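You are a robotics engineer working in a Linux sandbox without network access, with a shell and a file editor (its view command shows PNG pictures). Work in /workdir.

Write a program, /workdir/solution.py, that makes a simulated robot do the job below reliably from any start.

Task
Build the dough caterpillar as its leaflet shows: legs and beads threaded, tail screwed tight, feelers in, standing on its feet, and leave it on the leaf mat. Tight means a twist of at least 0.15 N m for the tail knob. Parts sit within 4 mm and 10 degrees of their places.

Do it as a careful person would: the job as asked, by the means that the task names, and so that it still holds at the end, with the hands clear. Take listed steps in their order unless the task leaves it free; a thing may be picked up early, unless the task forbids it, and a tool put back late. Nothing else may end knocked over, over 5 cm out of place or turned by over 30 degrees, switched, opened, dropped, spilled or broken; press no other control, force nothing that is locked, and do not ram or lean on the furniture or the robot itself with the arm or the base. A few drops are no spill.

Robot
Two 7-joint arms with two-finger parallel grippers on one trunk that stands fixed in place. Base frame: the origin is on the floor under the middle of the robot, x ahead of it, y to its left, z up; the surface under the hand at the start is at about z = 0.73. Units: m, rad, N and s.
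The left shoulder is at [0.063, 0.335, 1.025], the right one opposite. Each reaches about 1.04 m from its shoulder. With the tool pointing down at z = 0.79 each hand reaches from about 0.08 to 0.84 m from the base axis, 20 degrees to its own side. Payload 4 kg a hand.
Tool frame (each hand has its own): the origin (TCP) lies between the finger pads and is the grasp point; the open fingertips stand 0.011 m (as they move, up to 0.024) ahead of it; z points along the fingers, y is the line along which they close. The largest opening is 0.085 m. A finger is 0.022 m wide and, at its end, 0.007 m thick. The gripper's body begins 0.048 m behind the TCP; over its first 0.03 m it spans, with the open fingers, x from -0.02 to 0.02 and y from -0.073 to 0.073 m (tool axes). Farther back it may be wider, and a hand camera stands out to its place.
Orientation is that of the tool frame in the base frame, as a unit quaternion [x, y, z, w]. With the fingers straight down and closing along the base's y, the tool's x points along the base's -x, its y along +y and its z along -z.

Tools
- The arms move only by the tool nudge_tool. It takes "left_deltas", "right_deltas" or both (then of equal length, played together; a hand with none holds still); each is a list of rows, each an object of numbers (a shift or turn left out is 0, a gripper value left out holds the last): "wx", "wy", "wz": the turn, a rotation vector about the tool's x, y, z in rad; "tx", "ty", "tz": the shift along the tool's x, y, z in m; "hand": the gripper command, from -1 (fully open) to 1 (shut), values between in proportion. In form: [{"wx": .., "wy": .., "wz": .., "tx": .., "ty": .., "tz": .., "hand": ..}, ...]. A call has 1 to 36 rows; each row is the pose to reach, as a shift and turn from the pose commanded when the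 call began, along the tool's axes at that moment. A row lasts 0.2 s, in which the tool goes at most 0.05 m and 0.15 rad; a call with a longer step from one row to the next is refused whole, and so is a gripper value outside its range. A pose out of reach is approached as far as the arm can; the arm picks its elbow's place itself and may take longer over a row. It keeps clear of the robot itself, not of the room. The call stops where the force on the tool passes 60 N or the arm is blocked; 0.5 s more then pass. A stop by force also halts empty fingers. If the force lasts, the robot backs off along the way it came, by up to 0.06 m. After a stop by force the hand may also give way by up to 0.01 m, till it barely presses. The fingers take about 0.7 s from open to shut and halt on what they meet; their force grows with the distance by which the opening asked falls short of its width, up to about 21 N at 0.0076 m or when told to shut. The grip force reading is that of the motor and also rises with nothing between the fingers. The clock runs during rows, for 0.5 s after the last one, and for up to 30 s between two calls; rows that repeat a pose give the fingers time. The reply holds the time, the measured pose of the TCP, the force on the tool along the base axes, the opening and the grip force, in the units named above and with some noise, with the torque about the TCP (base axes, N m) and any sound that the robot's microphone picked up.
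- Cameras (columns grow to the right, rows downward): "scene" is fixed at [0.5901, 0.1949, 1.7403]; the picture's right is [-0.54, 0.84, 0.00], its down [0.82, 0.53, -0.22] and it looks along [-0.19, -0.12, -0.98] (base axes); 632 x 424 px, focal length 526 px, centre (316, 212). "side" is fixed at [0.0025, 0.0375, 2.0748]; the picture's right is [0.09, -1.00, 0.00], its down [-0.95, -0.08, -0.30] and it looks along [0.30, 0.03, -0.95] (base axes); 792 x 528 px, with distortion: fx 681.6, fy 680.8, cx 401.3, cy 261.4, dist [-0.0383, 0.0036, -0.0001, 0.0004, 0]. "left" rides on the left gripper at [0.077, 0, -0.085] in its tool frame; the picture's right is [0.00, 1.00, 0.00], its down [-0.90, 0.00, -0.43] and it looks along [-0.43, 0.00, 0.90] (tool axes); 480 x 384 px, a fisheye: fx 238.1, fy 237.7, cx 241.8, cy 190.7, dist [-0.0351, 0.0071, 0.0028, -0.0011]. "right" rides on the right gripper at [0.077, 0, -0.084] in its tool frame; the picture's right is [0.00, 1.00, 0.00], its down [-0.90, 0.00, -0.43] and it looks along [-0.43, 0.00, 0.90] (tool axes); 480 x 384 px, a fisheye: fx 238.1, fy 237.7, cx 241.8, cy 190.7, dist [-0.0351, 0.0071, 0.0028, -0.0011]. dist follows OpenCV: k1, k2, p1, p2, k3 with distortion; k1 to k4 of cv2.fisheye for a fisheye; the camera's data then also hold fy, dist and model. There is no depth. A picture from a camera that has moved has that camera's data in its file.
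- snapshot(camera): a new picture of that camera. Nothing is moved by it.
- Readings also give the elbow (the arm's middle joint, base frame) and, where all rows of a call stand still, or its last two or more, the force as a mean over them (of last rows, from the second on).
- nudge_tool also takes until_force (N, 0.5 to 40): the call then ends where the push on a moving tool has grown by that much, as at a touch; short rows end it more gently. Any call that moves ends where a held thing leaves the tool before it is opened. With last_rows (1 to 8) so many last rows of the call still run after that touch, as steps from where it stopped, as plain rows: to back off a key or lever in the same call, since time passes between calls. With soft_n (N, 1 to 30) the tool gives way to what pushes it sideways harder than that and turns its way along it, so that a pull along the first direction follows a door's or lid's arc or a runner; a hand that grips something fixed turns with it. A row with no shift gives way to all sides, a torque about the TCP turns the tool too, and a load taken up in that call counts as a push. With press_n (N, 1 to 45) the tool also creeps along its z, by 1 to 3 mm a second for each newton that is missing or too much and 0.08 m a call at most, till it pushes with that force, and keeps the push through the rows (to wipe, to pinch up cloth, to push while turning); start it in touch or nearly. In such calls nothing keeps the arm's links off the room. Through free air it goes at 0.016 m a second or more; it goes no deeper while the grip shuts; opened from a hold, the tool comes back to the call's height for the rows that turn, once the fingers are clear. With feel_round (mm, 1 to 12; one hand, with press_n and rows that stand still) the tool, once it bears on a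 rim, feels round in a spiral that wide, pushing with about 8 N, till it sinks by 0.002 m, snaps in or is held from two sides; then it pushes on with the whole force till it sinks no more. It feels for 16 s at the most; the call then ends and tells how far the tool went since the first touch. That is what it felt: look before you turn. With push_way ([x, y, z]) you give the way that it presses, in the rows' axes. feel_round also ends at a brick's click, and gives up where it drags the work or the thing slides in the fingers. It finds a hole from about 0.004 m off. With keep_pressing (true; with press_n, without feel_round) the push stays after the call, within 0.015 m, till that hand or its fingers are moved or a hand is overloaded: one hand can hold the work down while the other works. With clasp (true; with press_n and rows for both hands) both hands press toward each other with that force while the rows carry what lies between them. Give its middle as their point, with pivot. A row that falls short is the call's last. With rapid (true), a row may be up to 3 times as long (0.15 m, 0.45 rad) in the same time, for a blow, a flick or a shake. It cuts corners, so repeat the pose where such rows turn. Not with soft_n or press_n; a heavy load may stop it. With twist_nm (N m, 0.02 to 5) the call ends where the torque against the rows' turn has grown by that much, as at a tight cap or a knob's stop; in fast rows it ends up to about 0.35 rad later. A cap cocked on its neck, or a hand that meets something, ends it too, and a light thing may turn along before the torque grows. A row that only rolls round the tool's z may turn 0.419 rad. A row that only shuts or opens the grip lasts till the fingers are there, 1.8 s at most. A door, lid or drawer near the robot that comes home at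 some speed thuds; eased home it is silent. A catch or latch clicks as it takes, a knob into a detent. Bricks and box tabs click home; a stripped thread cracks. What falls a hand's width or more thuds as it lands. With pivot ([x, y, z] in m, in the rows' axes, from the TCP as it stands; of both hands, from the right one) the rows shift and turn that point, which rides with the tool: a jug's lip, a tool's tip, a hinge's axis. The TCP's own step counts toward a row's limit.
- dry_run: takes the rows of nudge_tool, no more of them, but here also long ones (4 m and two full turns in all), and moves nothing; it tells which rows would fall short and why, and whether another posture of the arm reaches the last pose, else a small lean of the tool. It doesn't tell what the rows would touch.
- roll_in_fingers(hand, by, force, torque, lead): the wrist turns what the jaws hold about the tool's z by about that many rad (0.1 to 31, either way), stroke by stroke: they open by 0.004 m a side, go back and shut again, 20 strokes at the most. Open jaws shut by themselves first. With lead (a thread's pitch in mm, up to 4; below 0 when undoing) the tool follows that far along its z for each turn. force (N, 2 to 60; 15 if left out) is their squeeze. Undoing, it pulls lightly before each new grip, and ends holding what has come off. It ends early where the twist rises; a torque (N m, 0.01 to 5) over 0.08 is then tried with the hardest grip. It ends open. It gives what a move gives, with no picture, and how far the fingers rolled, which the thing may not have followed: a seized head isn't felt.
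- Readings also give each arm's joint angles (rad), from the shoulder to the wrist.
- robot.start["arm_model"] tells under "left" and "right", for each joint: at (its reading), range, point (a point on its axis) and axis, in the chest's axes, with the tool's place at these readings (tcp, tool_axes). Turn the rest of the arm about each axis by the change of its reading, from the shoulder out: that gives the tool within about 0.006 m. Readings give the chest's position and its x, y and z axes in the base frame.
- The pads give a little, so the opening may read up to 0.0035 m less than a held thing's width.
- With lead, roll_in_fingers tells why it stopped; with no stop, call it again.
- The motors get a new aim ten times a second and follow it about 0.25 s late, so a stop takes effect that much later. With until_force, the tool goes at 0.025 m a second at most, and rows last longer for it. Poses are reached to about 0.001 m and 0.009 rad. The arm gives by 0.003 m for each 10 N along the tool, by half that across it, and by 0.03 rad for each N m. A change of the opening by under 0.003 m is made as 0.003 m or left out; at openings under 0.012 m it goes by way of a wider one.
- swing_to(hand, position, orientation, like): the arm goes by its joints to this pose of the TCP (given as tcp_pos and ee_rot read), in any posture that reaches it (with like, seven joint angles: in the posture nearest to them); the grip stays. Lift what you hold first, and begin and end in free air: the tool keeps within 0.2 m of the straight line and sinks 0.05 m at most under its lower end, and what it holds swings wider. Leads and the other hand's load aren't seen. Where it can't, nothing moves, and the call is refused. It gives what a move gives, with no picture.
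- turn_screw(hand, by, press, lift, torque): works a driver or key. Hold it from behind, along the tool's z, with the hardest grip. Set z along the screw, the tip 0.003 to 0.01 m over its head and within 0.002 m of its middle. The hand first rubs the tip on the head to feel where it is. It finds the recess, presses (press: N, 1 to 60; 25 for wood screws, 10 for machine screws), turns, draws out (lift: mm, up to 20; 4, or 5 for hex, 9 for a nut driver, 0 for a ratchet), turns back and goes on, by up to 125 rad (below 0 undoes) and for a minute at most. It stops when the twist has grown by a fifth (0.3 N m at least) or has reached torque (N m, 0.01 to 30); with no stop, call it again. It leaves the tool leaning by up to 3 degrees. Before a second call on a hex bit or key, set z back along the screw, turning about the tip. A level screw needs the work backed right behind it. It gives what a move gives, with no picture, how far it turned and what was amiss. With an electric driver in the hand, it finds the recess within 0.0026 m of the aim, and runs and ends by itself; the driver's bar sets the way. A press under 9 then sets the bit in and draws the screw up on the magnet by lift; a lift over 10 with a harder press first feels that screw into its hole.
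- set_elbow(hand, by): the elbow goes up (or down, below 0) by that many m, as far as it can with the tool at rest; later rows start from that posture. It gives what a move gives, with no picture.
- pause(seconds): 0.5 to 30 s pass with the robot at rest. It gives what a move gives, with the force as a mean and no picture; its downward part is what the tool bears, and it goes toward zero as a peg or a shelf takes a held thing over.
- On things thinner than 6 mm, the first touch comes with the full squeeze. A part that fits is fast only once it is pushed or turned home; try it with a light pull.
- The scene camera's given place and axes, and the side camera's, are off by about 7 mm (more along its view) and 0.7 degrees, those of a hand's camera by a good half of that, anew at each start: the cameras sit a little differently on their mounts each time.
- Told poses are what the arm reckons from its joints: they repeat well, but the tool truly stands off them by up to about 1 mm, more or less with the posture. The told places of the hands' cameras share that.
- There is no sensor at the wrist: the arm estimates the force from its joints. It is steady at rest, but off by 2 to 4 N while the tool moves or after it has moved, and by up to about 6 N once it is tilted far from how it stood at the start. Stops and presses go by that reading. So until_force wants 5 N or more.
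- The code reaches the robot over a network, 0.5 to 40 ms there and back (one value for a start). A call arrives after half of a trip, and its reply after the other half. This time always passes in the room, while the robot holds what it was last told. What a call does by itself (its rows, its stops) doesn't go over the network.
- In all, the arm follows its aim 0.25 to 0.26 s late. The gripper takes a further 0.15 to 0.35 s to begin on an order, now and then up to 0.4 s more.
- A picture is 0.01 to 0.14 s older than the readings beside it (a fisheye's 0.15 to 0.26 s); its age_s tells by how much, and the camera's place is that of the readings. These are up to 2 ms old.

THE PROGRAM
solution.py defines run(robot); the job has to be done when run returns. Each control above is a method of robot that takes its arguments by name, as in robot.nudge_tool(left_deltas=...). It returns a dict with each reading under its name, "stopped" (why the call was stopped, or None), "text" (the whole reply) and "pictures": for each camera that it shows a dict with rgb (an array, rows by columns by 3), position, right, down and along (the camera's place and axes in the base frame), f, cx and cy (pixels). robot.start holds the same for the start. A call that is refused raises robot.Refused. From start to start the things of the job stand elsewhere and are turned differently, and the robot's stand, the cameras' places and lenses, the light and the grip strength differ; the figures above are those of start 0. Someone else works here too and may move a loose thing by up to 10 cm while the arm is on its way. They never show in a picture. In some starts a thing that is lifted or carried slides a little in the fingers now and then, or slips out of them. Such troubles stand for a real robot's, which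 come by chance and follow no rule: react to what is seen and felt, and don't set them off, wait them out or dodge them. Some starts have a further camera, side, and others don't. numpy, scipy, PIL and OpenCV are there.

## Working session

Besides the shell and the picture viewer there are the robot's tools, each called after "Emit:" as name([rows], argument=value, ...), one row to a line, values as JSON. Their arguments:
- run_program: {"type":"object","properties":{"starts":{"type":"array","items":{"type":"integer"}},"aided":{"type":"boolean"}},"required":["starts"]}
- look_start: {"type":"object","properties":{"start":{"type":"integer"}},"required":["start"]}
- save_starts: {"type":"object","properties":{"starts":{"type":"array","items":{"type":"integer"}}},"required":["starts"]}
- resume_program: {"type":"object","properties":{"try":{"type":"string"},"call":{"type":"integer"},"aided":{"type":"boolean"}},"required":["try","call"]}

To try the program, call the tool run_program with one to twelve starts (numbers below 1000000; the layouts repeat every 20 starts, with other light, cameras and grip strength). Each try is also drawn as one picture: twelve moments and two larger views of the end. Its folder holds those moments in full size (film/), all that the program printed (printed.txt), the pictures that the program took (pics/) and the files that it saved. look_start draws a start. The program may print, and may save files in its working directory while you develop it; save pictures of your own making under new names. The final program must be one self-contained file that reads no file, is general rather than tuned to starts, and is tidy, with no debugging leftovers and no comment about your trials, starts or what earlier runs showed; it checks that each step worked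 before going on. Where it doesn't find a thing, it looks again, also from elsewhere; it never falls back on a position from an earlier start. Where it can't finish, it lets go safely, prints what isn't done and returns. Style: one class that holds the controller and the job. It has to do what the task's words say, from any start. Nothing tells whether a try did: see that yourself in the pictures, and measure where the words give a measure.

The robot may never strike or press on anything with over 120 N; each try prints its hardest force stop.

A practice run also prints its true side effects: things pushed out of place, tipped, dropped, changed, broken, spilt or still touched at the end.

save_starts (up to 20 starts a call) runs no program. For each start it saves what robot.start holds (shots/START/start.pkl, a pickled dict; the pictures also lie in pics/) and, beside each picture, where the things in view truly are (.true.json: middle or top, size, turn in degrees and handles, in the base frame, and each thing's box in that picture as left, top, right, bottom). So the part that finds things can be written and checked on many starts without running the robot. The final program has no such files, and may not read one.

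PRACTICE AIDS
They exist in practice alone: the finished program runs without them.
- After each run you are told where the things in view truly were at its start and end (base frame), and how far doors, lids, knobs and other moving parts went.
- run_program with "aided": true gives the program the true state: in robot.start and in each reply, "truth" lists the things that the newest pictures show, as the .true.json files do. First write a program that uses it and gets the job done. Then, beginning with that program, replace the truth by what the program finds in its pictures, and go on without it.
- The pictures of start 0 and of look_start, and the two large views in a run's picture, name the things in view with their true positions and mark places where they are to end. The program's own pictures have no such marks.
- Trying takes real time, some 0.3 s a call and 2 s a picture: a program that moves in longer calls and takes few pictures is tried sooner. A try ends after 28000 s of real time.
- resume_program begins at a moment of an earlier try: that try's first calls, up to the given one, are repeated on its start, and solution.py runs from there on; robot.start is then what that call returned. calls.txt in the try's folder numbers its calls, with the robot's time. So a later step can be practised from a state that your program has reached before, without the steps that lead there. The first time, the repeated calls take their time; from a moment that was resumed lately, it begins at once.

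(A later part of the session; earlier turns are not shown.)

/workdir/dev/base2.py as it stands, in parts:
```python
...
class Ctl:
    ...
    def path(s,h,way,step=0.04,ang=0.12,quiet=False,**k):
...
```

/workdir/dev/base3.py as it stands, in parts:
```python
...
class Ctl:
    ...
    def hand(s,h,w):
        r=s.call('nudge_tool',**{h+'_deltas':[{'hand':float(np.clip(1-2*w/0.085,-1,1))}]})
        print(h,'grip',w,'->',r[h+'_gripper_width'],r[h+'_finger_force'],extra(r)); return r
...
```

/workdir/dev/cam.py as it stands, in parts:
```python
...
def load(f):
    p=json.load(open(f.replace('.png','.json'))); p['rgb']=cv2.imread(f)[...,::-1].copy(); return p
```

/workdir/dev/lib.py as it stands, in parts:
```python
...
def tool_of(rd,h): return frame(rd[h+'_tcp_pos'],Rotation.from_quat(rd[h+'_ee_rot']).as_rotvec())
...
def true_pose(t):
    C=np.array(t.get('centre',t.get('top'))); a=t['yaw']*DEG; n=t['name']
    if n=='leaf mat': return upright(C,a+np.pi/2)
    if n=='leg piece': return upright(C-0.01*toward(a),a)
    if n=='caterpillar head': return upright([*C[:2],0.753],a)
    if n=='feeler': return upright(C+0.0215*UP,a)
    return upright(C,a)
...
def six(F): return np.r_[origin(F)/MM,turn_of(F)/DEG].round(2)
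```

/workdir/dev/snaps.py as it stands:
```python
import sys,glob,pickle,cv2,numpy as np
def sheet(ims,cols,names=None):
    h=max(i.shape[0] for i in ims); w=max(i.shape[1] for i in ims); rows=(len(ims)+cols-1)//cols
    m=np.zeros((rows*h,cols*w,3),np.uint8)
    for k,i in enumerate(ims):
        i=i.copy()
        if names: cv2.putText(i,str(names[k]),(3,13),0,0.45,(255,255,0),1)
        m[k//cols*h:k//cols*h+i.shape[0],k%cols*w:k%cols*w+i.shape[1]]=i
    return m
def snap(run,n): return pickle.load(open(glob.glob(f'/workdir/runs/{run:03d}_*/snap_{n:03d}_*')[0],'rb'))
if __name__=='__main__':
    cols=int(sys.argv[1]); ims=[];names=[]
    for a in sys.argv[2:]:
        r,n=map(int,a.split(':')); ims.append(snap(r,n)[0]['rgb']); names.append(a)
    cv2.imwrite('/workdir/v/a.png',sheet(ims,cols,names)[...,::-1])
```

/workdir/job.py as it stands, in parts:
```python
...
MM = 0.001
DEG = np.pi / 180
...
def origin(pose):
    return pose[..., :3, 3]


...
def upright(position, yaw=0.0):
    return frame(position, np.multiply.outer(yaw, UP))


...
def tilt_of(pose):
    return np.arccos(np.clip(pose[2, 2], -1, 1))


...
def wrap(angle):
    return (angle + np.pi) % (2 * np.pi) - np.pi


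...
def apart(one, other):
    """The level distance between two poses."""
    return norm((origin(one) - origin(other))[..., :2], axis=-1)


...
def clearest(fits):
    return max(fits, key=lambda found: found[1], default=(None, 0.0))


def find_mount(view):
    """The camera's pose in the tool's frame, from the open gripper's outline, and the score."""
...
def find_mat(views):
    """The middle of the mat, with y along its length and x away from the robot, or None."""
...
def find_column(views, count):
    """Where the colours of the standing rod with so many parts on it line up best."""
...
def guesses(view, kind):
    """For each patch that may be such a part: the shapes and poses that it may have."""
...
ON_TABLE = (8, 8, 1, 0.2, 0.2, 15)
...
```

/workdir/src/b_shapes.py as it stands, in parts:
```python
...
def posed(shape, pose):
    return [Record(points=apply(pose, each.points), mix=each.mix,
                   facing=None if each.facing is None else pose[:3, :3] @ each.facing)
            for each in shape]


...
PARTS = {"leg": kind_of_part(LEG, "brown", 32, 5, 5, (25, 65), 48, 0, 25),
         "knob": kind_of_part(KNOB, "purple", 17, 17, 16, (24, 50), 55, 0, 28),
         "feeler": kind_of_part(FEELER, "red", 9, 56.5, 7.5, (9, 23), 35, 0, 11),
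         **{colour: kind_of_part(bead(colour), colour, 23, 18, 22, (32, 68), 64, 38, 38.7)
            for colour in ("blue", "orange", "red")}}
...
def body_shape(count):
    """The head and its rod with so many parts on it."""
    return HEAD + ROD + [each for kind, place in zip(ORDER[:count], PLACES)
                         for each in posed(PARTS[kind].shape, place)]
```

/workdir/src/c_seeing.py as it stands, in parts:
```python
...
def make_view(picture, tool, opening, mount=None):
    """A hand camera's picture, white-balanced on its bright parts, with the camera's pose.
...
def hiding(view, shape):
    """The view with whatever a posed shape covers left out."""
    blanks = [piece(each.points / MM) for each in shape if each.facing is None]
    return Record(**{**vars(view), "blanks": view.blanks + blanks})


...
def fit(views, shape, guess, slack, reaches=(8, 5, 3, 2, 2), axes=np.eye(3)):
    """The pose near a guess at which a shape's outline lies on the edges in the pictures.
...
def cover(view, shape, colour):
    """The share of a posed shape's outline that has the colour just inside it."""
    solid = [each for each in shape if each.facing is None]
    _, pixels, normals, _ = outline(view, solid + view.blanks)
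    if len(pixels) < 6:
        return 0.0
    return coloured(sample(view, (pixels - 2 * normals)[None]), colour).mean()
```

Emit:
run_program(starts=[1,2,3,4], aided=true)

```text
start 1: the program ran to its end; ended at 17 s after 13 calls; force stops 0; side effects: none; picture: runs/019_start1/film.png
truly, at the start (base frame, m): leaf mat top [0.535, 0.04, 0.732], turned -90.0 degrees; caterpillar head middle [0.506, 0.079, 0.864], turned 24.0 degrees; leg piece middle [0.355, 0.091, 0.735], turned -37.0 degrees; dough bead middle [0.316, 0.009, 0.748], turned 88.0 degrees; dough bead middle [0.558, 0.318, 0.748], turned 84.0 degrees; leg piece middle [0.346, -0.2, 0.735], turned 35.0 degrees; dough bead middle [0.377, -0.03, 0.748], turned 90.0 degrees; dough bead middle [0.331, 0.192, 0.748], turned 122.0 degrees; leg piece middle [0.451, 0.362, 0.735], turned 134.0 degrees; dough bead middle [0.376, -0.115, 0.748], turned 100.0 degrees; feeler middle [0.624, 0.357, 0.765], turned 108.0 degrees; feeler middle [0.638, 0.312, 0.765], turned 108.0 degrees; tail knob middle [0.605, -0.236, 0.747], turned -98.0 degrees; door lever middle [0.089, 0.522, 1.021], turned to -0.0 degrees (shut 0.0, open 40.0); feeler block middle [0.631, 0.334, 0.741], turned -72.0 degrees
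truly, at the end (base frame, m): leaf mat top [0.535, 0.04, 0.732], turned -90.0 degrees; caterpillar head middle [0.506, 0.079, 0.864], turned 24.0 degrees; leg piece middle [0.355, 0.091, 0.735], turned -37.0 degrees; dough bead middle [0.316, 0.009, 0.748], turned 88.0 degrees; dough bead middle [0.558, 0.318, 0.748], turned 84.0 degrees; leg piece middle [0.346, -0.2, 0.735], turned 35.0 degrees; dough bead middle [0.377, -0.03, 0.748], turned 90.0 degrees; dough bead middle [0.331, 0.192, 0.748], turned 122.0 degrees; leg piece middle [0.451, 0.362, 0.735], turned 134.0 degrees; dough bead middle [0.376, -0.115, 0.748], turned 100.0 degrees; feeler middle [0.624, 0.357, 0.765], turned 108.0 degrees; feeler middle [0.638, 0.312, 0.765], turned 108.0 degrees; tail knob middle [0.605, -0.236, 0.747], turned -98.0 degrees; feeler block middle [0.631, 0.334, 0.741], turned -72.0 degrees; heart middle [0.467, -0.383, 0.739], turned -80.0 degrees; flower middle [0.56, -0.395, 0.739], turned -55.0 degrees
truly, parts that move: door lever turns from 0 (shut) to 40 (open) degrees: -0 at the start, -0 to -0 on the way, -0 at the end
, 'foot_top_z': [0.73, 0.748]}, {'name': 'flower', 'centre': [0.56, -0.395, 0.739], 'size': [0.052, 0.047, 0.018], 'yaw': -55.0, 'tilt': 0, 'foot_top_z': [0.73, 0.748]}], 'pictures': {}}
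{'stopped': None, 'text': 'every row is in reach', 'every row is in reach': '', 'truth': [{'name': 'leaf mat', 'top': [0.535, 0.04, 0.732], 'size': [0.4, 0.2], 'yaw': -90.0}, {'name': 'caterpillar head', 'centre': [0.506, 0.079, 0.864], 'size': [0.054, 0.054, 0.265], 'yaw': 24.0, 'tilt': 0, 'foot_top_z': [0.732, 0.997]}, {'name': 'leg piece', 'centre': [0.355, 0.091, 0.735], 'size': [0.048, 0.058, 0.01], 'yaw': -37.0, 'tilt': 0, 'foot_top_z': [0.73, 0.74]}, {'name': 'dough bead', 'centre': [0.316, 0.009, 0.748], 'size': [0.044, 0.044, 0.036], 'yaw': 88.0, 'tilt': 0, 'foot_top_z': [0.73, 0.766]}, {'name': 'dough bead', 'centre': [0.558, 0.318, 0.748], 'size': [0.044, 0.044, 0.036], 'yaw': 84.0, 'tilt': 0, 'foot_top_z': [0.73, 0.766]}, {'name': 'leg piece', 'centre': [0.346, -0.2, 0.735], 'size': [0.048, 0.058, 0.01], 'yaw': 35.0, 'tilt': 0, 'foot_top_z': [0.73, 0.74]}, {'name': 'dough bead', 'centre': [0.377, -0.03, 0.748], 'size': [0.044, 0.044, 0.036], 'yaw': 90.0, 'tilt': 0, 'foot_top_z': [0.73, 0.766]}, {'name': 'dough bead', 'centre': [0.331, 0.192, 0.748], 'size': [0.044, 0.044, 0.036], 'yaw': 122.0, 'tilt': 0, 'foot_top_z': [0.73, 0.766]}, {'name': 'leg piece', 'centre': [0.451, 0.362, 0.735], 'size': [0.048, 0.058, 0.01], 'yaw': 134.0, 'tilt': 0, 'foot_top_z': [0.73, 0.74]}, {'name': 'dough bead', 'centre': [0.376, -0.115, 0.748], 'size': [0.044, 0.044, 0.036], 'yaw': 100.0, 'tilt': 0, 'foot_top_z': [0.73, 0.766]}, {'name': 'feeler', 'centre': [0.624, 0.357, 0.765], 'size': [0.015, 0.015, 0.059], 'yaw': 108.0, 'tilt': 0, 'foot_top_z': [0.735, 0.794]}, {'name': 'feeler', 'centre': [0.638, 0.312, 0.765], 'size': [0.015, 0.015, 0.059], 'yaw': 108.0, 'tilt': 0, 'foot_top_z': [0.735, 0.794]}, {'name': 'tail knob', 'centre': [0.605, -0.236, 0.747], 'size': [0.032, 0.032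, 0.034], 'yaw': -98.0, 'tilt': 0, 'foot_top_z': [0.73, 0.763]}, {'name': 'feeler block', 'centre': [0.631, 0.334, 0.741], 'size': [0.09, 0.04, 0.022], 'yaw': -72.0, 'tilt': 0, 'foot_top_z': [0.73, 0.752]}, {'name': 'heart', 'centre': [0.467, -0.383, 0.739], 'size': [0.05, 0.041, 0.018], 'yaw': -80.0, 'tilt': 0, 'foot_top_z': [0.73, 0.748]}, {'name': 'flower', 'centre': [0.56, -0.395, 0.739], 'size': [0.052, 0.047, 0.018], 'yaw': -55.0, 'tilt': 0, 'foot_top_z': [0.73, 0.748]}], 'pictures': {}}
end 23:52:01

start 2: the program ran to its end; ended at 18 s after 13 calls; force stops 0; side effects: none; picture: runs/019_start2/film.png
truly, at the start (base frame, m): leaf mat top [0.535, 0.04, 0.732], turned -90.0 degrees; caterpillar head middle [0.541, 0.079, 0.864], turned -8.0 degrees; leg piece middle [0.334, 0.08, 0.735], turned -29.0 degrees; dough bead middle [0.357, -0.003, 0.748], turned 88.0 degrees; dough bead middle [0.479, 0.336, 0.748], turned 81.0 degrees; leg piece middle [0.375, -0.221, 0.735], turned 36.0 degrees; dough bead middle [0.356, -0.12, 0.748], turned 98.0 degrees; dough bead middle [0.338, 0.176, 0.748], turned 116.0 degrees; leg piece middle [0.394, 0.342, 0.735], turned -177.0 degrees; dough bead middle [0.478, -0.215, 0.748], turned 120.0 degrees; feeler middle [0.584, 0.366, 0.765], turned 56.0 degrees; feeler middle [0.557, 0.326, 0.765], turned 56.0 degrees; tail knob middle [0.632, -0.224, 0.747], turned -92.0 degrees; door lever middle [0.089, 0.522, 1.021], turned to -0.0 degrees (shut 0.0, open 40.0); feeler block middle [0.571, 0.346, 0.741], turned -124.0 degrees
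truly, at the end (base frame, m): leaf mat top [0.535, 0.04, 0.732], turned -90.0 degrees; caterpillar head middle [0.541, 0.079, 0.864], turned -8.0 degrees; leg piece middle [0.334, 0.08, 0.735], turned -29.0 degrees; dough bead middle [0.357, -0.003, 0.748], turned 88.0 degrees; dough bead middle [0.479, 0.336, 0.748], turned 81.0 degrees; leg piece middle [0.375, -0.221, 0.735], turned 36.0 degrees; dough bead middle [0.356, -0.12, 0.748], turned 98.0 degrees; dough bead middle [0.338, 0.176, 0.748], turned 116.0 degrees; leg piece middle [0.394, 0.342, 0.735], turned -177.0 degrees; dough bead middle [0.478, -0.215, 0.748], turned 120.0 degrees; feeler middle [0.584, 0.366, 0.765], turned 56.0 degrees; feeler middle [0.557, 0.326, 0.765], turned 56.0 degrees; tail knob middle [0.632, -0.224, 0.747], turned -92.0 degrees; feeler block middle [0.571, 0.346, 0.741], turned -124.0 degrees; heart middle [0.467, -0.383, 0.739], turned -80.0 degrees; flower middle [0.56, -0.395, 0.739], turned -55.0 degrees
truly, parts that move: door lever turns from 0 (shut) to 40 (open) degrees: -0 at the start, -0 to -0 on the way, -0 at the end
'foot_top_z': [0.73, 0.748]}, {'name': 'flower', 'centre': [0.56, -0.395, 0.739], 'size': [0.052, 0.047, 0.018], 'yaw': -55.0, 'tilt': 0, 'foot_top_z': [0.73, 0.748]}], 'pictures': {}}
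{'stopped': None, 'text': 'every row is in reach', 'every row is in reach': '', 'truth': [{'name': 'leaf mat', 'top': [0.535, 0.04, 0.732], 'size': [0.4, 0.2], 'yaw': -90.0}, {'name': 'caterpillar head', 'centre': [0.541, 0.079, 0.864], 'size': [0.054, 0.054, 0.265], 'yaw': -8.0, 'tilt': 0, 'foot_top_z': [0.732, 0.997]}, {'name': 'leg piece', 'centre': [0.334, 0.08, 0.735], 'size': [0.048, 0.058, 0.01], 'yaw': -29.0, 'tilt': 0, 'foot_top_z': [0.73, 0.74]}, {'name': 'dough bead', 'centre': [0.357, -0.003, 0.748], 'size': [0.044, 0.044, 0.036], 'yaw': 88.0, 'tilt': 0, 'foot_top_z': [0.73, 0.766]}, {'name': 'dough bead', 'centre': [0.479, 0.336, 0.748], 'size': [0.044, 0.044, 0.036], 'yaw': 81.0, 'tilt': 0, 'foot_top_z': [0.73, 0.766]}, {'name': 'leg piece', 'centre': [0.375, -0.221, 0.735], 'size': [0.048, 0.058, 0.01], 'yaw': 36.0, 'tilt': 0, 'foot_top_z': [0.73, 0.74]}, {'name': 'dough bead', 'centre': [0.356, -0.12, 0.748], 'size': [0.044, 0.044, 0.036], 'yaw': 98.0, 'tilt': 0, 'foot_top_z': [0.73, 0.766]}, {'name': 'dough bead', 'centre': [0.338, 0.176, 0.748], 'size': [0.044, 0.044, 0.036], 'yaw': 116.0, 'tilt': 0, 'foot_top_z': [0.73, 0.766]}, {'name': 'leg piece', 'centre': [0.394, 0.342, 0.735], 'size': [0.048, 0.058, 0.01], 'yaw': -177.0, 'tilt': 0, 'foot_top_z': [0.73, 0.74]}, {'name': 'dough bead', 'centre': [0.478, -0.215, 0.748], 'size': [0.044, 0.044, 0.036], 'yaw': 120.0, 'tilt': 0, 'foot_top_z': [0.73, 0.766]}, {'name': 'feeler', 'centre': [0.584, 0.366, 0.765], 'size': [0.015, 0.015, 0.059], 'yaw': 56.0, 'tilt': 0, 'foot_top_z': [0.735, 0.794]}, {'name': 'feeler', 'centre': [0.557, 0.326, 0.765], 'size': [0.015, 0.015, 0.059], 'yaw': 56.0, 'tilt': 0, 'foot_top_z': [0.735, 0.794]}, {'name': 'tail knob', 'centre': [0.632, -0.224, 0.747], 'size': [0.032, 0.032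, 0.034], 'yaw': -92.0, 'tilt': 0, 'foot_top_z': [0.73, 0.763]}, {'name': 'feeler block', 'centre': [0.571, 0.346, 0.741], 'size': [0.09, 0.04, 0.022], 'yaw': -124.0, 'tilt': 0, 'foot_top_z': [0.73, 0.752]}, {'name': 'heart', 'centre': [0.467, -0.383, 0.739], 'size': [0.05, 0.041, 0.018], 'yaw': -80.0, 'tilt': 0, 'foot_top_z': [0.73, 0.748]}, {'name': 'flower', 'centre': [0.56, -0.395, 0.739], 'size': [0.052, 0.047, 0.018], 'yaw': -55.0, 'tilt': 0, 'foot_top_z': [0.73, 0.748]}], 'pictures': {}}
end 23:52:04

start 3: the program ran to its end; ended at 18 s after 13 calls; force stops 0; side effects: none; picture: runs/019_start3/film.png
truly, at the start (base frame, m): leaf mat top [0.535, 0.04, 0.732], turned -90.0 degrees; caterpillar head middle [0.51, 0.088, 0.864], turned 32.0 degrees; leg piece middle [0.346, 0.119, 0.735], turned -33.0 degrees; dough bead middle [0.373, -0.008, 0.748], turned 86.0 degrees; dough bead middle [0.433, 0.289, 0.748], turned 83.0 degrees; leg piece middle [0.337, -0.159, 0.735], turned 57.0 degrees; dough bead middle [0.318, -0.075, 0.748], turned 72.0 degrees; dough bead middle [0.333, 0.206, 0.748], turned 95.0 degrees; leg piece middle [0.461, 0.396, 0.735], turned 145.0 degrees; dough bead middle [0.496, -0.23, 0.748], turned 83.0 degrees; feeler middle [0.595, 0.376, 0.765], turned 61.0 degrees; feeler middle [0.571, 0.334, 0.765], turned 61.0 degrees; tail knob middle [0.595, -0.222, 0.747], turned -113.0 degrees; door lever middle [0.088, 0.522, 1.021], turned to -0.0 degrees (shut 0.0, open 40.0); feeler block middle [0.583, 0.355, 0.741], turned -119.0 degrees; dough caterpillar leaflet middle [0.754, 0.058, 0.863], turned -90.0 degrees
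truly, at the end (base frame, m): leaf mat top [0.535, 0.04, 0.732], turned -90.0 degrees; caterpillar head middle [0.51, 0.088, 0.864], turned 32.0 degrees; leg piece middle [0.346, 0.119, 0.735], turned -33.0 degrees; dough bead middle [0.373, -0.008, 0.748], turned 86.0 degrees; dough bead middle [0.433, 0.289, 0.748], turned 83.0 degrees; leg piece middle [0.337, -0.159, 0.735], turned 57.0 degrees; dough bead middle [0.318, -0.075, 0.748], turned 72.0 degrees; dough bead middle [0.333, 0.206, 0.748], turned 95.0 degrees; leg piece middle [0.461, 0.396, 0.735], turned 145.0 degrees; dough bead middle [0.496, -0.23, 0.748], turned 83.0 degrees; feeler middle [0.595, 0.376, 0.765], turned 61.0 degrees; feeler middle [0.571, 0.334, 0.765], turned 61.0 degrees; tail knob middle [0.595, -0.222, 0.747], turned -113.0 degrees; feeler block middle [0.583, 0.355, 0.741], turned -119.0 degrees; heart middle [0.467, -0.383, 0.739], turned -80.0 degrees; flower middle [0.56, -0.395, 0.739], turned -55.0 degrees
truly, parts that move: door lever turns from 0 (shut) to 40 (open) degrees: -0 at the start, -0 to -0 on the way, -0 at the end
, 'foot_top_z': [0.73, 0.748]}, {'name': 'flower', 'centre': [0.56, -0.395, 0.739], 'size': [0.052, 0.047, 0.018], 'yaw': -55.0, 'tilt': 0, 'foot_top_z': [0.73, 0.748]}], 'pictures': {}}
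{'stopped': None, 'text': 'every row is in reach', 'every row is in reach': '', 'truth': [{'name': 'leaf mat', 'top': [0.535, 0.04, 0.732], 'size': [0.4, 0.2], 'yaw': -90.0}, {'name': 'caterpillar head', 'centre': [0.51, 0.088, 0.864], 'size': [0.054, 0.054, 0.265], 'yaw': 32.0, 'tilt': 0, 'foot_top_z': [0.732, 0.997]}, {'name': 'leg piece', 'centre': [0.346, 0.119, 0.735], 'size': [0.048, 0.058, 0.01], 'yaw': -33.0, 'tilt': 0, 'foot_top_z': [0.73, 0.74]}, {'name': 'dough bead', 'centre': [0.373, -0.008, 0.748], 'size': [0.044, 0.044, 0.036], 'yaw': 86.0, 'tilt': 0, 'foot_top_z': [0.73, 0.766]}, {'name': 'dough bead', 'centre': [0.433, 0.289, 0.748], 'size': [0.044, 0.044, 0.036], 'yaw': 83.0, 'tilt': 0, 'foot_top_z': [0.73, 0.766]}, {'name': 'leg piece', 'centre': [0.337, -0.159, 0.735], 'size': [0.048, 0.058, 0.01], 'yaw': 57.0, 'tilt': 0, 'foot_top_z': [0.73, 0.74]}, {'name': 'dough bead', 'centre': [0.318, -0.075, 0.748], 'size': [0.044, 0.044, 0.036], 'yaw': 72.0, 'tilt': 0, 'foot_top_z': [0.73, 0.766]}, {'name': 'dough bead', 'centre': [0.333, 0.206, 0.748], 'size': [0.044, 0.044, 0.036], 'yaw': 95.0, 'tilt': 0, 'foot_top_z': [0.73, 0.766]}, {'name': 'leg piece', 'centre': [0.461, 0.396, 0.735], 'size': [0.048, 0.058, 0.01], 'yaw': 145.0, 'tilt': 0, 'foot_top_z': [0.73, 0.74]}, {'name': 'dough bead', 'centre': [0.496, -0.23, 0.748], 'size': [0.044, 0.044, 0.036], 'yaw': 83.0, 'tilt': 0, 'foot_top_z': [0.73, 0.766]}, {'name': 'feeler', 'centre': [0.595, 0.376, 0.765], 'size': [0.015, 0.015, 0.059], 'yaw': 61.0, 'tilt': 0, 'foot_top_z': [0.735, 0.794]}, {'name': 'feeler', 'centre': [0.571, 0.334, 0.765], 'size': [0.015, 0.015, 0.059], 'yaw': 61.0, 'tilt': 0, 'foot_top_z': [0.735, 0.794]}, {'name': 'tail knob', 'centre': [0.595, -0.222, 0.747], 'size': [0.032, 0.032,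 0.034], 'yaw': -113.0, 'tilt': 0, 'foot_top_z': [0.73, 0.763]}, {'name': 'feeler block', 'centre': [0.583, 0.355, 0.741], 'size': [0.09, 0.04, 0.022], 'yaw': -119.0, 'tilt': 0, 'foot_top_z': [0.73, 0.752]}, {'name': 'heart', 'centre': [0.467, -0.383, 0.739], 'size': [0.05, 0.041, 0.018], 'yaw': -80.0, 'tilt': 0, 'foot_top_z': [0.73, 0.748]}, {'name': 'flower', 'centre': [0.56, -0.395, 0.739], 'size': [0.052, 0.047, 0.018], 'yaw': -55.0, 'tilt': 0, 'foot_top_z': [0.73, 0.748]}], 'pictures': {}}
end 23:52:03

start 4: the program ran to its end; ended at 17 s after 13 calls; force stops 0; side effects: none; picture: runs/019_start4/film.png
truly, at the start (base frame, m): leaf mat top [0.535, 0.04, 0.732], turned -90.0 degrees; caterpillar head middle [0.561, 0.043, 0.864], turned 21.0 degrees; leg piece middle [0.339, 0.095, 0.735], turned -24.0 degrees; dough bead middle [0.372, -0.008, 0.748], turned 96.0 degrees; dough bead middle [0.489, 0.296, 0.748], turned 128.0 degrees; leg piece middle [0.392, -0.221, 0.735], turned 44.0 degrees; dough bead middle [0.306, -0.021, 0.748], turned 83.0 degrees; dough bead middle [0.334, 0.174, 0.748], turned 92.0 degrees; leg piece middle [0.375, 0.336, 0.735], turned 165.0 degrees; dough bead middle [0.47, -0.227, 0.748], turned 90.0 degrees; feeler middle [0.624, 0.34, 0.765], turned 88.0 degrees; feeler middle [0.622, 0.292, 0.765], turned 88.0 degrees; tail knob middle [0.569, -0.213, 0.747], turned -55.0 degrees; feeler block middle [0.623, 0.316, 0.741], turned -92.0 degrees; dough caterpillar leaflet middle [0.757, -0.057, 0.863], turned -94.0 degrees; heart middle [0.467, -0.383, 0.739], turned -80.0 degrees
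truly, at the end (base frame, m): leaf mat top [0.535, 0.04, 0.732], turned -90.0 degrees; caterpillar head middle [0.561, 0.043, 0.864], turned 21.0 degrees; leg piece middle [0.339, 0.095, 0.735], turned -24.0 degrees; dough bead middle [0.372, -0.008, 0.748], turned 96.0 degrees; dough bead middle [0.489, 0.296, 0.748], turned 128.0 degrees; leg piece middle [0.392, -0.221, 0.735], turned 44.0 degrees; dough bead middle [0.306, -0.021, 0.748], turned 83.0 degrees; dough bead middle [0.334, 0.174, 0.748], turned 92.0 degrees; leg piece middle [0.375, 0.336, 0.735], turned 165.0 degrees; dough bead middle [0.47, -0.227, 0.748], turned 90.0 degrees; feeler middle [0.624, 0.34, 0.765], turned 88.0 degrees; feeler middle [0.622, 0.292, 0.765], turned 88.0 degrees; tail knob middle [0.569, -0.213, 0.747], turned -55.0 degrees; feeler block middle [0.623, 0.316, 0.741], turned -92.0 degrees; heart middle [0.467, -0.383, 0.739], turned -80.0 degrees; flower middle [0.56, -0.395, 0.739], turned -55.0 degrees
0, 'foot_top_z': [0.73, 0.748]}, {'name': 'flower', 'centre': [0.56, -0.395, 0.739], 'size': [0.052, 0.047, 0.018], 'yaw': -55.0, 'tilt': 0, 'foot_top_z': [0.73, 0.748]}], 'pictures': {}}
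{'stopped': None, 'text': 'every row is in reach', 'every row is in reach': '', 'truth': [{'name': 'leaf mat', 'top': [0.535, 0.04, 0.732], 'size': [0.4, 0.2], 'yaw': -90.0}, {'name': 'caterpillar head', 'centre': [0.561, 0.043, 0.864], 'size': [0.054, 0.054, 0.265], 'yaw': 21.0, 'tilt': 0, 'foot_top_z': [0.732, 0.997]}, {'name': 'leg piece', 'centre': [0.339, 0.095, 0.735], 'size': [0.048, 0.058, 0.01], 'yaw': -24.0, 'tilt': 0, 'foot_top_z': [0.73, 0.74]}, {'name': 'dough bead', 'centre': [0.372, -0.008, 0.748], 'size': [0.044, 0.044, 0.036], 'yaw': 96.0, 'tilt': 0, 'foot_top_z': [0.73, 0.766]}, {'name': 'dough bead', 'centre': [0.489, 0.296, 0.748], 'size': [0.044, 0.044, 0.036], 'yaw': 128.0, 'tilt': 0, 'foot_top_z': [0.73, 0.766]}, {'name': 'leg piece', 'centre': [0.392, -0.221, 0.735], 'size': [0.048, 0.058, 0.01], 'yaw': 44.0, 'tilt': 0, 'foot_top_z': [0.73, 0.74]}, {'name': 'dough bead', 'centre': [0.306, -0.021, 0.748], 'size': [0.044, 0.044, 0.036], 'yaw': 83.0, 'tilt': 0, 'foot_top_z': [0.73, 0.766]}, {'name': 'dough bead', 'centre': [0.334, 0.174, 0.748], 'size': [0.044, 0.044, 0.036], 'yaw': 92.0, 'tilt': 0, 'foot_top_z': [0.73, 0.766]}, {'name': 'leg piece', 'centre': [0.375, 0.336, 0.735], 'size': [0.048, 0.058, 0.01], 'yaw': 165.0, 'tilt': 0, 'foot_top_z': [0.73, 0.74]}, {'name': 'dough bead', 'centre': [0.47, -0.227, 0.748], 'size': [0.044, 0.044, 0.036], 'yaw': 90.0, 'tilt': 0, 'foot_top_z': [0.73, 0.766]}, {'name': 'feeler', 'centre': [0.624, 0.34, 0.765], 'size': [0.015, 0.015, 0.059], 'yaw': 88.0, 'tilt': 0, 'foot_top_z': [0.735, 0.794]}, {'name': 'feeler', 'centre': [0.622, 0.292, 0.765], 'size': [0.015, 0.015, 0.059], 'yaw': 88.0, 'tilt': 0, 'foot_top_z': [0.735, 0.794]}, {'name': 'tail knob', 'centre': [0.569, -0.213, 0.747], 'size': [0.032, 0.032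, 0.034], 'yaw': -55.0, 'tilt': 0, 'foot_top_z': [0.73, 0.763]}, {'name': 'feeler block', 'centre': [0.623, 0.316, 0.741], 'size': [0.09, 0.04, 0.022], 'yaw': -92.0, 'tilt': 0, 'foot_top_z': [0.73, 0.752]}, {'name': 'heart', 'centre': [0.467, -0.383, 0.739], 'size': [0.05, 0.041, 0.018], 'yaw': -80.0, 'tilt': 0, 'foot_top_z': [0.73, 0.748]}, {'name': 'flower', 'centre': [0.56, -0.395, 0.739], 'size': [0.052, 0.047, 0.018], 'yaw': -55.0, 'tilt': 0, 'foot_top_z': [0.73, 0.748]}], 'pictures': {}}
end 23:52:02
```

```bash
cd /workdir; ls runs | tail -5
```

```text
018_start0
019_start1
019_start2
019_start3
019_start4
```

```bash
cd /workdir && for s in 1 2 3 4; do cut -c1-420 runs/019_start$s/printed.txt | head -4; done; python3 - <<'EOF'
import sys; sys.path.insert(0,'dev')
from snaps import *
ims=[pickle.load(open(f,'rb'))[0]['rgb'] for s in (1,2,3) for f in sorted(glob.glob(f'runs/019_start{s}/snap_*'))]
ims=[ims[i] for i in (0,2,4,1,3,5)]
cv2.imwrite('v/a.png',sheet(ims,3)[...,::-1])
EOF
```

```text
begin 23:51:32
left [[ 0.641  0.295  0.883  1.496 -0.23   1.463 -1.326]] [0.167, 0.2598, 1.4258] 5.0
right [[ 0.789  0.309  0.742  1.449 -0.206  1.463 -1.616]] [0.158, -0.242, 1.4238] 15.0
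{'stopped': None, 'text': 'left hand would fall short: row 3 (row 3: joint 4 at its end (1 is at the shoulder); short by 0.31 m and 0.0 rad; no clear posture reaches the last pose from here)', 'left hand would fall short': 'row 3 (row 3: joint 4 at its end (1 is at the shoulder); short by 0.31 m and 0.0 rad; no clear posture reaches the last pose from here)', 'truth': [{'name': 'leaf mat', 'top': [0.535, 0.04, 0.732]
begin 23:51:32
left [[ 0.632  0.293  0.867  1.496 -0.222  1.459 -1.335]] [0.1661, 0.2621, 1.4262] 5.1
right [[ 0.473  0.271  0.291  1.438 -0.077  1.442 -1.754]] [0.164, -0.283, 1.4301] 16.1
{'stopped': None, 'text': 'left hand would fall short: row 3 (row 3: joint 4 at its end (1 is at the shoulder); short by 0.311 m and 0.0 rad; no clear posture reaches the last pose from here)', 'left hand would fall short': 'row 3 (row 3: joint 4 at its end (1 is at the shoulder); short by 0.311 m and 0.0 rad; no clear posture reaches the last pose from here)', 'truth': [{'name': 'leaf mat', 'top': [0.535, 0.04, 0.73
begin 23:51:32
left [[-2.724 -0.286 -2.494  1.461 -0.173  1.454 -1.337]] [0.165, 0.2649, 1.427] 6.2
right [[ 0.798  0.312  0.759  1.447 -0.216  1.468 -1.611]] [0.1581, -0.239, 1.424] 16.3
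{'stopped': None, 'text': 'left hand would fall short: row 3 (row 3: joint 1 at its end (1 is at the shoulder); short by 0.629 m and 0.0 rad; no clear posture reaches the last pose from here)', 'left hand would fall short': 'row 3 (row 3: joint 1 at its end (1 is at the shoulder); short by 0.629 m and 0.0 rad; no clear posture reaches the last pose from here)', 'truth': [{'name': 'leaf mat', 'top': [0.535, 0.04, 0.73
begin 23:51:33
left [[ 0.291  0.236  0.386  1.491 -0.089  1.429 -1.477]] [0.1581, 0.307, 1.4329] 4.9
right [[ 0.717  0.291  0.63   1.449 -0.168  1.452 -1.662]] [0.158, -0.2529, 1.4272] 14.8
{'stopped': None, 'text': 'left hand would fall short: row 3 (row 3: joint 4 at its end (1 is at the shoulder); short by 0.31 m and 0.0 rad; no clear posture reaches the last pose from here)', 'left hand would fall short': 'row 3 (row 3: joint 4 at its end (1 is at the shoulder); short by 0.31 m and 0.0 rad; no clear posture reaches the last pose from here)', 'truth': [{'name': 'leaf mat', 'top': [0.535, 0.04, 0.732]
```

View /workdir/v/a.png

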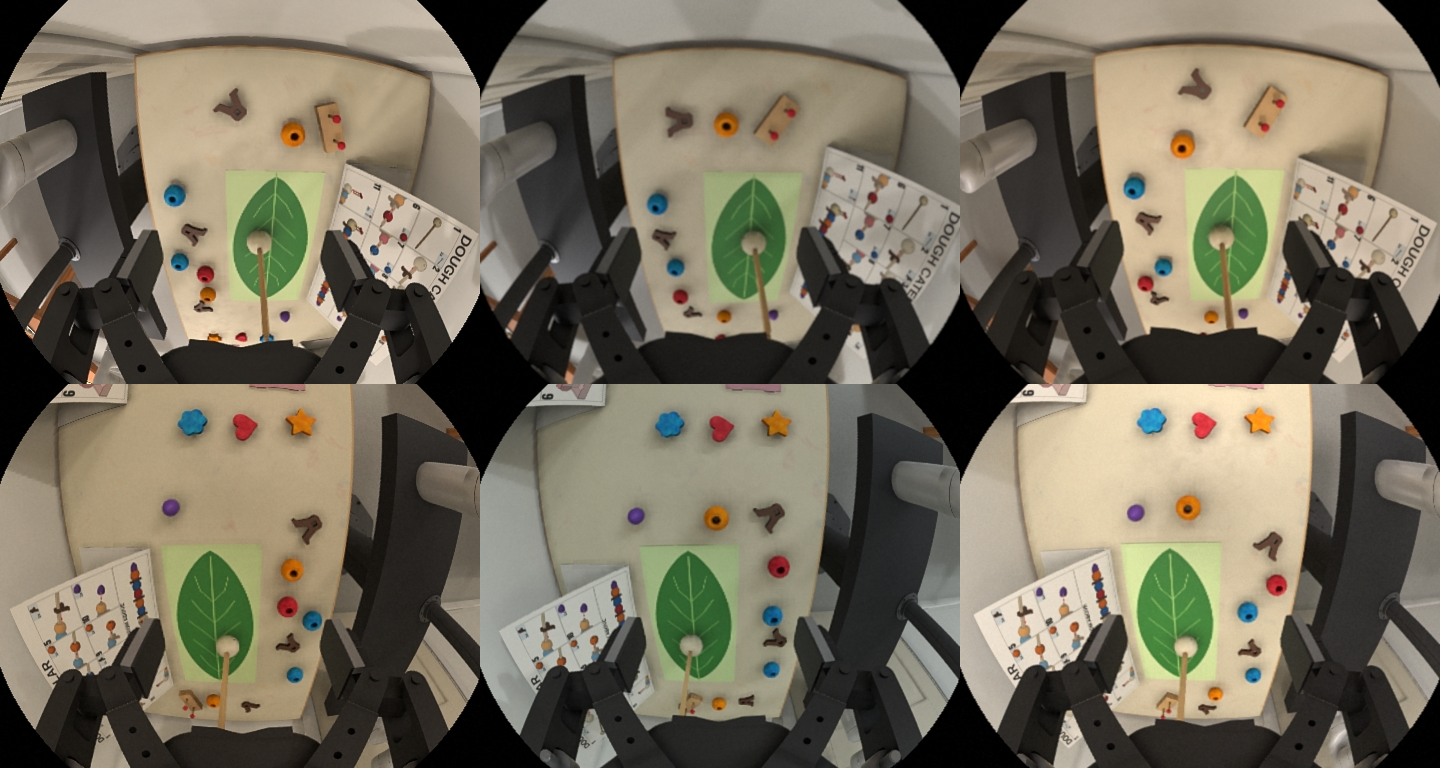

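```bash
cd /workdir && cat >> dev/lib.py <<'EOF'
def run_view(folder,n,mounts):
    f=glob.glob(f'/workdir/runs/{folder}/snap_{n:03d}_*')[0]; h='left' if '_left_' in f else 'right'
    p,rd,tr=pickle.load(open(f,'rb'))
    v=make_view(p,tool_of(rd,h),rd[h+'_gripper_width'],mounts[h]); v.raw=p['rgb']; v.hand=h; v.tag=os.path.basename(f)[5:-4]; v.rd=rd
    return v,tr
MOUNTS=pickle.load(open('/workdir/v/mounts2.pkl','rb'))
NAMES={'leg':'leg piece','knob':'tail knob','feeler':'feeler','blue':'dough bead','orange':'dough bead','red':'dough bead'}
def yaw_of(p): return np.arctan2(p[1,0],p[0,0])
EOF
cat > /tmp/t2.py <<'EOF'
exec(open('dev/lib.py').read())
for s in (1,2,3,4):
    vs=[run_view(f'019_start{s}',n,MOUNTS[s]) for n in (0,1)]; tr=vs[0][1]; vs=[v for v,_ in vs]
    for v in vs: m,sc=find_mount(v); print(' mount',round(sc,2),six(inv(MOUNTS[s][v.hand])@m))
    t=time.time(); print(s,'mat',six(find_mat(vs)),round(time.time()-t,2))
    H=true_pose([t for t in tr if t['name']=='caterpillar head'][0])
    t=time.time(); c=find_column(vs,0); p,sc=fit(vs,body_shape(0),upright(c),(10,10,1,.3,.3,.1)); print('  col',(c-origin(H))/MM,(origin(p)-origin(H))/MM,sc,round(time.time()-t,2))
    vs=[hiding(v,posed(body_shape(0),p)) for v in vs]
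    for kind in PARTS:
        t=time.time(); out=[]
        for v in vs:
            for options in guesses(v,kind):
                fits=[fit([v],sh,g,ON_TABLE,(6,3,2)) for sh,g in options]; p,sc=clearest(fits)
                T=min([x for x in tr if x['name']==NAMES[kind]],key=lambda x:apart(true_pose(x),p)); T=true_pose(T)
                e=apart(T,p)/MM
                out.append(f"{v.hand[0]}{sc:.2f}/{cover(v,posed(PARTS[kind].shape,p),PARTS[kind].colour):.1f}"+(f"({e:.1f}"+(f",{wrap(yaw_of(p)-yaw_of(T))/DEG:.0f}" if kind=='leg' else '')+")" if e<15 else f"X[{p[0,3]:.2f},{p[1,3]:.2f}]")+('L' if tilt_of(p)>1 else ''))
        print('  ',kind,round(time.time()-t,1),' '.join(out))
EOF
python3 /tmp/t2.py
```

```text
 mount 0.47 [-0.02 -0.04  0.02 -0.02 -0.01 -0.  ]
 mount 0.45 [-0.01  0.05 -0.01  0.03  0.   -0.  ]
1 mat [534.31  40.51 732.     0.     0.    -0.12] 0.01
  col [-1.  7.  0.] [-0.4623  1.7508 -0.9117] 0.7923777093501032 0.13
   leg 0.9 l0.79/1.0(1.9,-0) l0.24/0.3X[0.61,0.33] l0.86/1.0(1.5,0) l0.49/0.6X[-0.43,-0.01] l0.74/0.9(4.4,-1) l0.00/1.0X[-0.73,-0.60] r0.00/0.0X[-0.04,-0.48] r0.87/1.0(1.0,1) r0.47/0.4X[1.00,0.01] r0.83/1.0(1.6,1) r0.83/1.0(2.0,-2)
   knob 0.1 l0.60/0.8(8.3)L r0.83/1.0(0.3)
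   feeler 0.9 l0.95/0.6(1.7) l0.95/0.6(2.2) l0.48/0.4X[0.82,0.14]L l0.41/0.5X[0.91,0.06]L l0.49/0.5X[0.70,-0.12]L r0.46/0.5X[0.70,-0.05]L
   blue 0.1 l0.94/1.0(3.0)L l0.93/1.0(4.4)L r0.64/1.0X[0.56,-0.39]L r0.91/1.0(3.0)L r0.92/1.0(3.1)L
   orange 0.2 l0.96/1.0(0.9) l0.95/1.0(6.7)L l0.43/0.8X[0.37,-0.37]L r0.40/0.8X[0.37,-0.40]L r0.98/1.0(1.4)L r0.97/1.0(5.7)L
   red 0.1 l0.96/1.0(5.1)L r0.53/0.7X[0.47,-0.38]L r0.97/1.0(2.2)L
 mount 0.48 [ 0.04  0.    0.    0.01 -0.01 -0.  ]
 mount 0.45 [ 0.02  0.06 -0.02  0.05 -0.01  0.02]
2 mat [535.09  39.61 732.     0.     0.    -0.01] 0.01
  col [-0. -2.  0.] [ 0.4062 -0.3276 -0.5948] 0.8128649889076274 0.13
   leg 0.6 l0.77/1.0(0.3,0) l0.82/1.0(0.4,1) l0.25/0.5X[-0.55,-0.09] l0.73/0.9(3.1,-1) l0.00/0.9X[-0.77,-0.62] r0.00/0.3X[-0.05,-0.48] r0.85/1.0(0.6,1) r0.85/1.0(0.3,0) r0.86/1.0(0.9,-0)
   knob 0.1 l0.00/0.6(10.1) r0.81/1.0(1.7)
   feeler 0.8 l0.88/0.8(1.0) l0.88/0.7(1.2) l0.42/0.3X[0.83,0.19]L l0.47/0.5X[0.92,0.12]L l0.46/0.3X[0.71,0.10]L r0.54/0.6X[0.71,-0.01]L
   blue 0.1 l0.93/1.0(1.3)L l0.94/1.0(2.5)L r0.62/1.0X[0.56,-0.39]L r0.95/1.0(3.0)L r0.91/1.0(3.4)L
   orange 0.1 l0.96/1.0(0.6) l0.84/1.0(2.5) r0.31/0.8X[0.37,-0.39]L r0.98/1.0(1.0) r0.91/1.0(2.1)
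   red 0.1 l0.94/1.0(3.4)L r0.53/0.7X[0.47,-0.38]L r0.98/1.0(2.9)L
 mount 0.45 [-0.01 -0.03 -0.   -0.01 -0.   -0.01]
 mount 0.45 [-0.   -0.03  0.02 -0.02  0.    0.01]
3 mat [534.1   38.82 732.     0.     0.     0.03] 0.01
  col [  1. -11.   0.] [-0.0708 -2.1524 -0.276 ] 0.7318258461559932 0.12
   leg 0.7 l0.74/1.0(1.7,-1) l0.87/1.0(1.2,0) l0.34/0.7X[-0.52,-0.06] l0.85/1.0(2.4,-2) r0.00/0.0X[-0.05,-0.48] r0.86/1.0(0.4,-0) r0.45/0.4X[0.97,0.03] r0.83/1.0(1.1,-2) r0.79/1.0(2.1,4)
   knob 0.1 l0.63/0.7(1.0)L r0.70/1.0(0.8)
   feeler 0.7 l0.92/0.7(1.2) l0.91/0.7(0.8) l0.48/0.4X[0.80,0.15]L l0.51/0.5X[0.89,0.08]L r0.49/0.5X[0.70,-0.05]L
   blue 0.1 l0.92/1.0(0.2)L l0.94/1.0(0.7)L r0.70/1.0X[0.56,-0.39]L r0.93/1.0(3.6)L r0.90/1.0(2.8)L
   orange 0.1 l0.98/1.0(1.0) l0.93/1.0(3.6)L r0.36/0.7X[0.37,-0.40]L r0.96/1.0(0.4) r0.96/1.0(5.1)L
   red 0.1 l0.97/1.0(2.4)L r0.52/0.7X[0.47,-0.38]L r0.94/1.0(2.1)L
 mount 0.48 [ 0.03 -0.02  0.01 -0.01 -0.03 -0.01]
 mount 0.44 [-0.    0.03 -0.01  0.02 -0.   -0.  ]
4 mat [536.24  40.21 732.     0.     0.     0.1 ] 0.01
  col [ 1. -2.  0.] [ 0.2326 -1.1722 -0.5846] 0.7178377776208908 0.12
   leg 0.8 l0.25/0.2X[0.55,0.48] l0.81/1.0(1.2,-0) l0.24/0.3X[0.60,0.33] l0.90/1.0(1.1,0) l0.83/0.9(4.4,-1) r0.00/0.0X[-0.04,-0.48] r0.80/1.0(1.0,-0) r0.47/0.4X[0.98,-0.17] r0.86/1.0(1.2,-0) r0.82/1.0(1.4,3)
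   knob 0.1 l0.62/0.8(6.3)L r0.87/1.0(2.5)
   feeler 0.5 l0.90/0.6(1.2) l0.92/0.6(1.1) r0.43/0.4X[0.69,-0.17]L
   blue 0.2 l0.96/1.0(0.3) l0.96/1.0(4.5)L l0.42/0.9X[0.56,-0.37] r0.63/1.0X[0.56,-0.39]L r0.96/1.0(2.3)L r0.91/1.0(2.7)L
   orange 0.1 l0.96/1.0(0.2) l0.94/1.0(1.1) r0.35/0.7X[0.37,-0.39]L r0.97/1.0(0.2) r0.96/1.0(4.5)L
   red 0.1 l0.96/1.0(3.7)L r0.54/0.7X[0.47,-0.38]L r0.94/1.0(3.2)L
```

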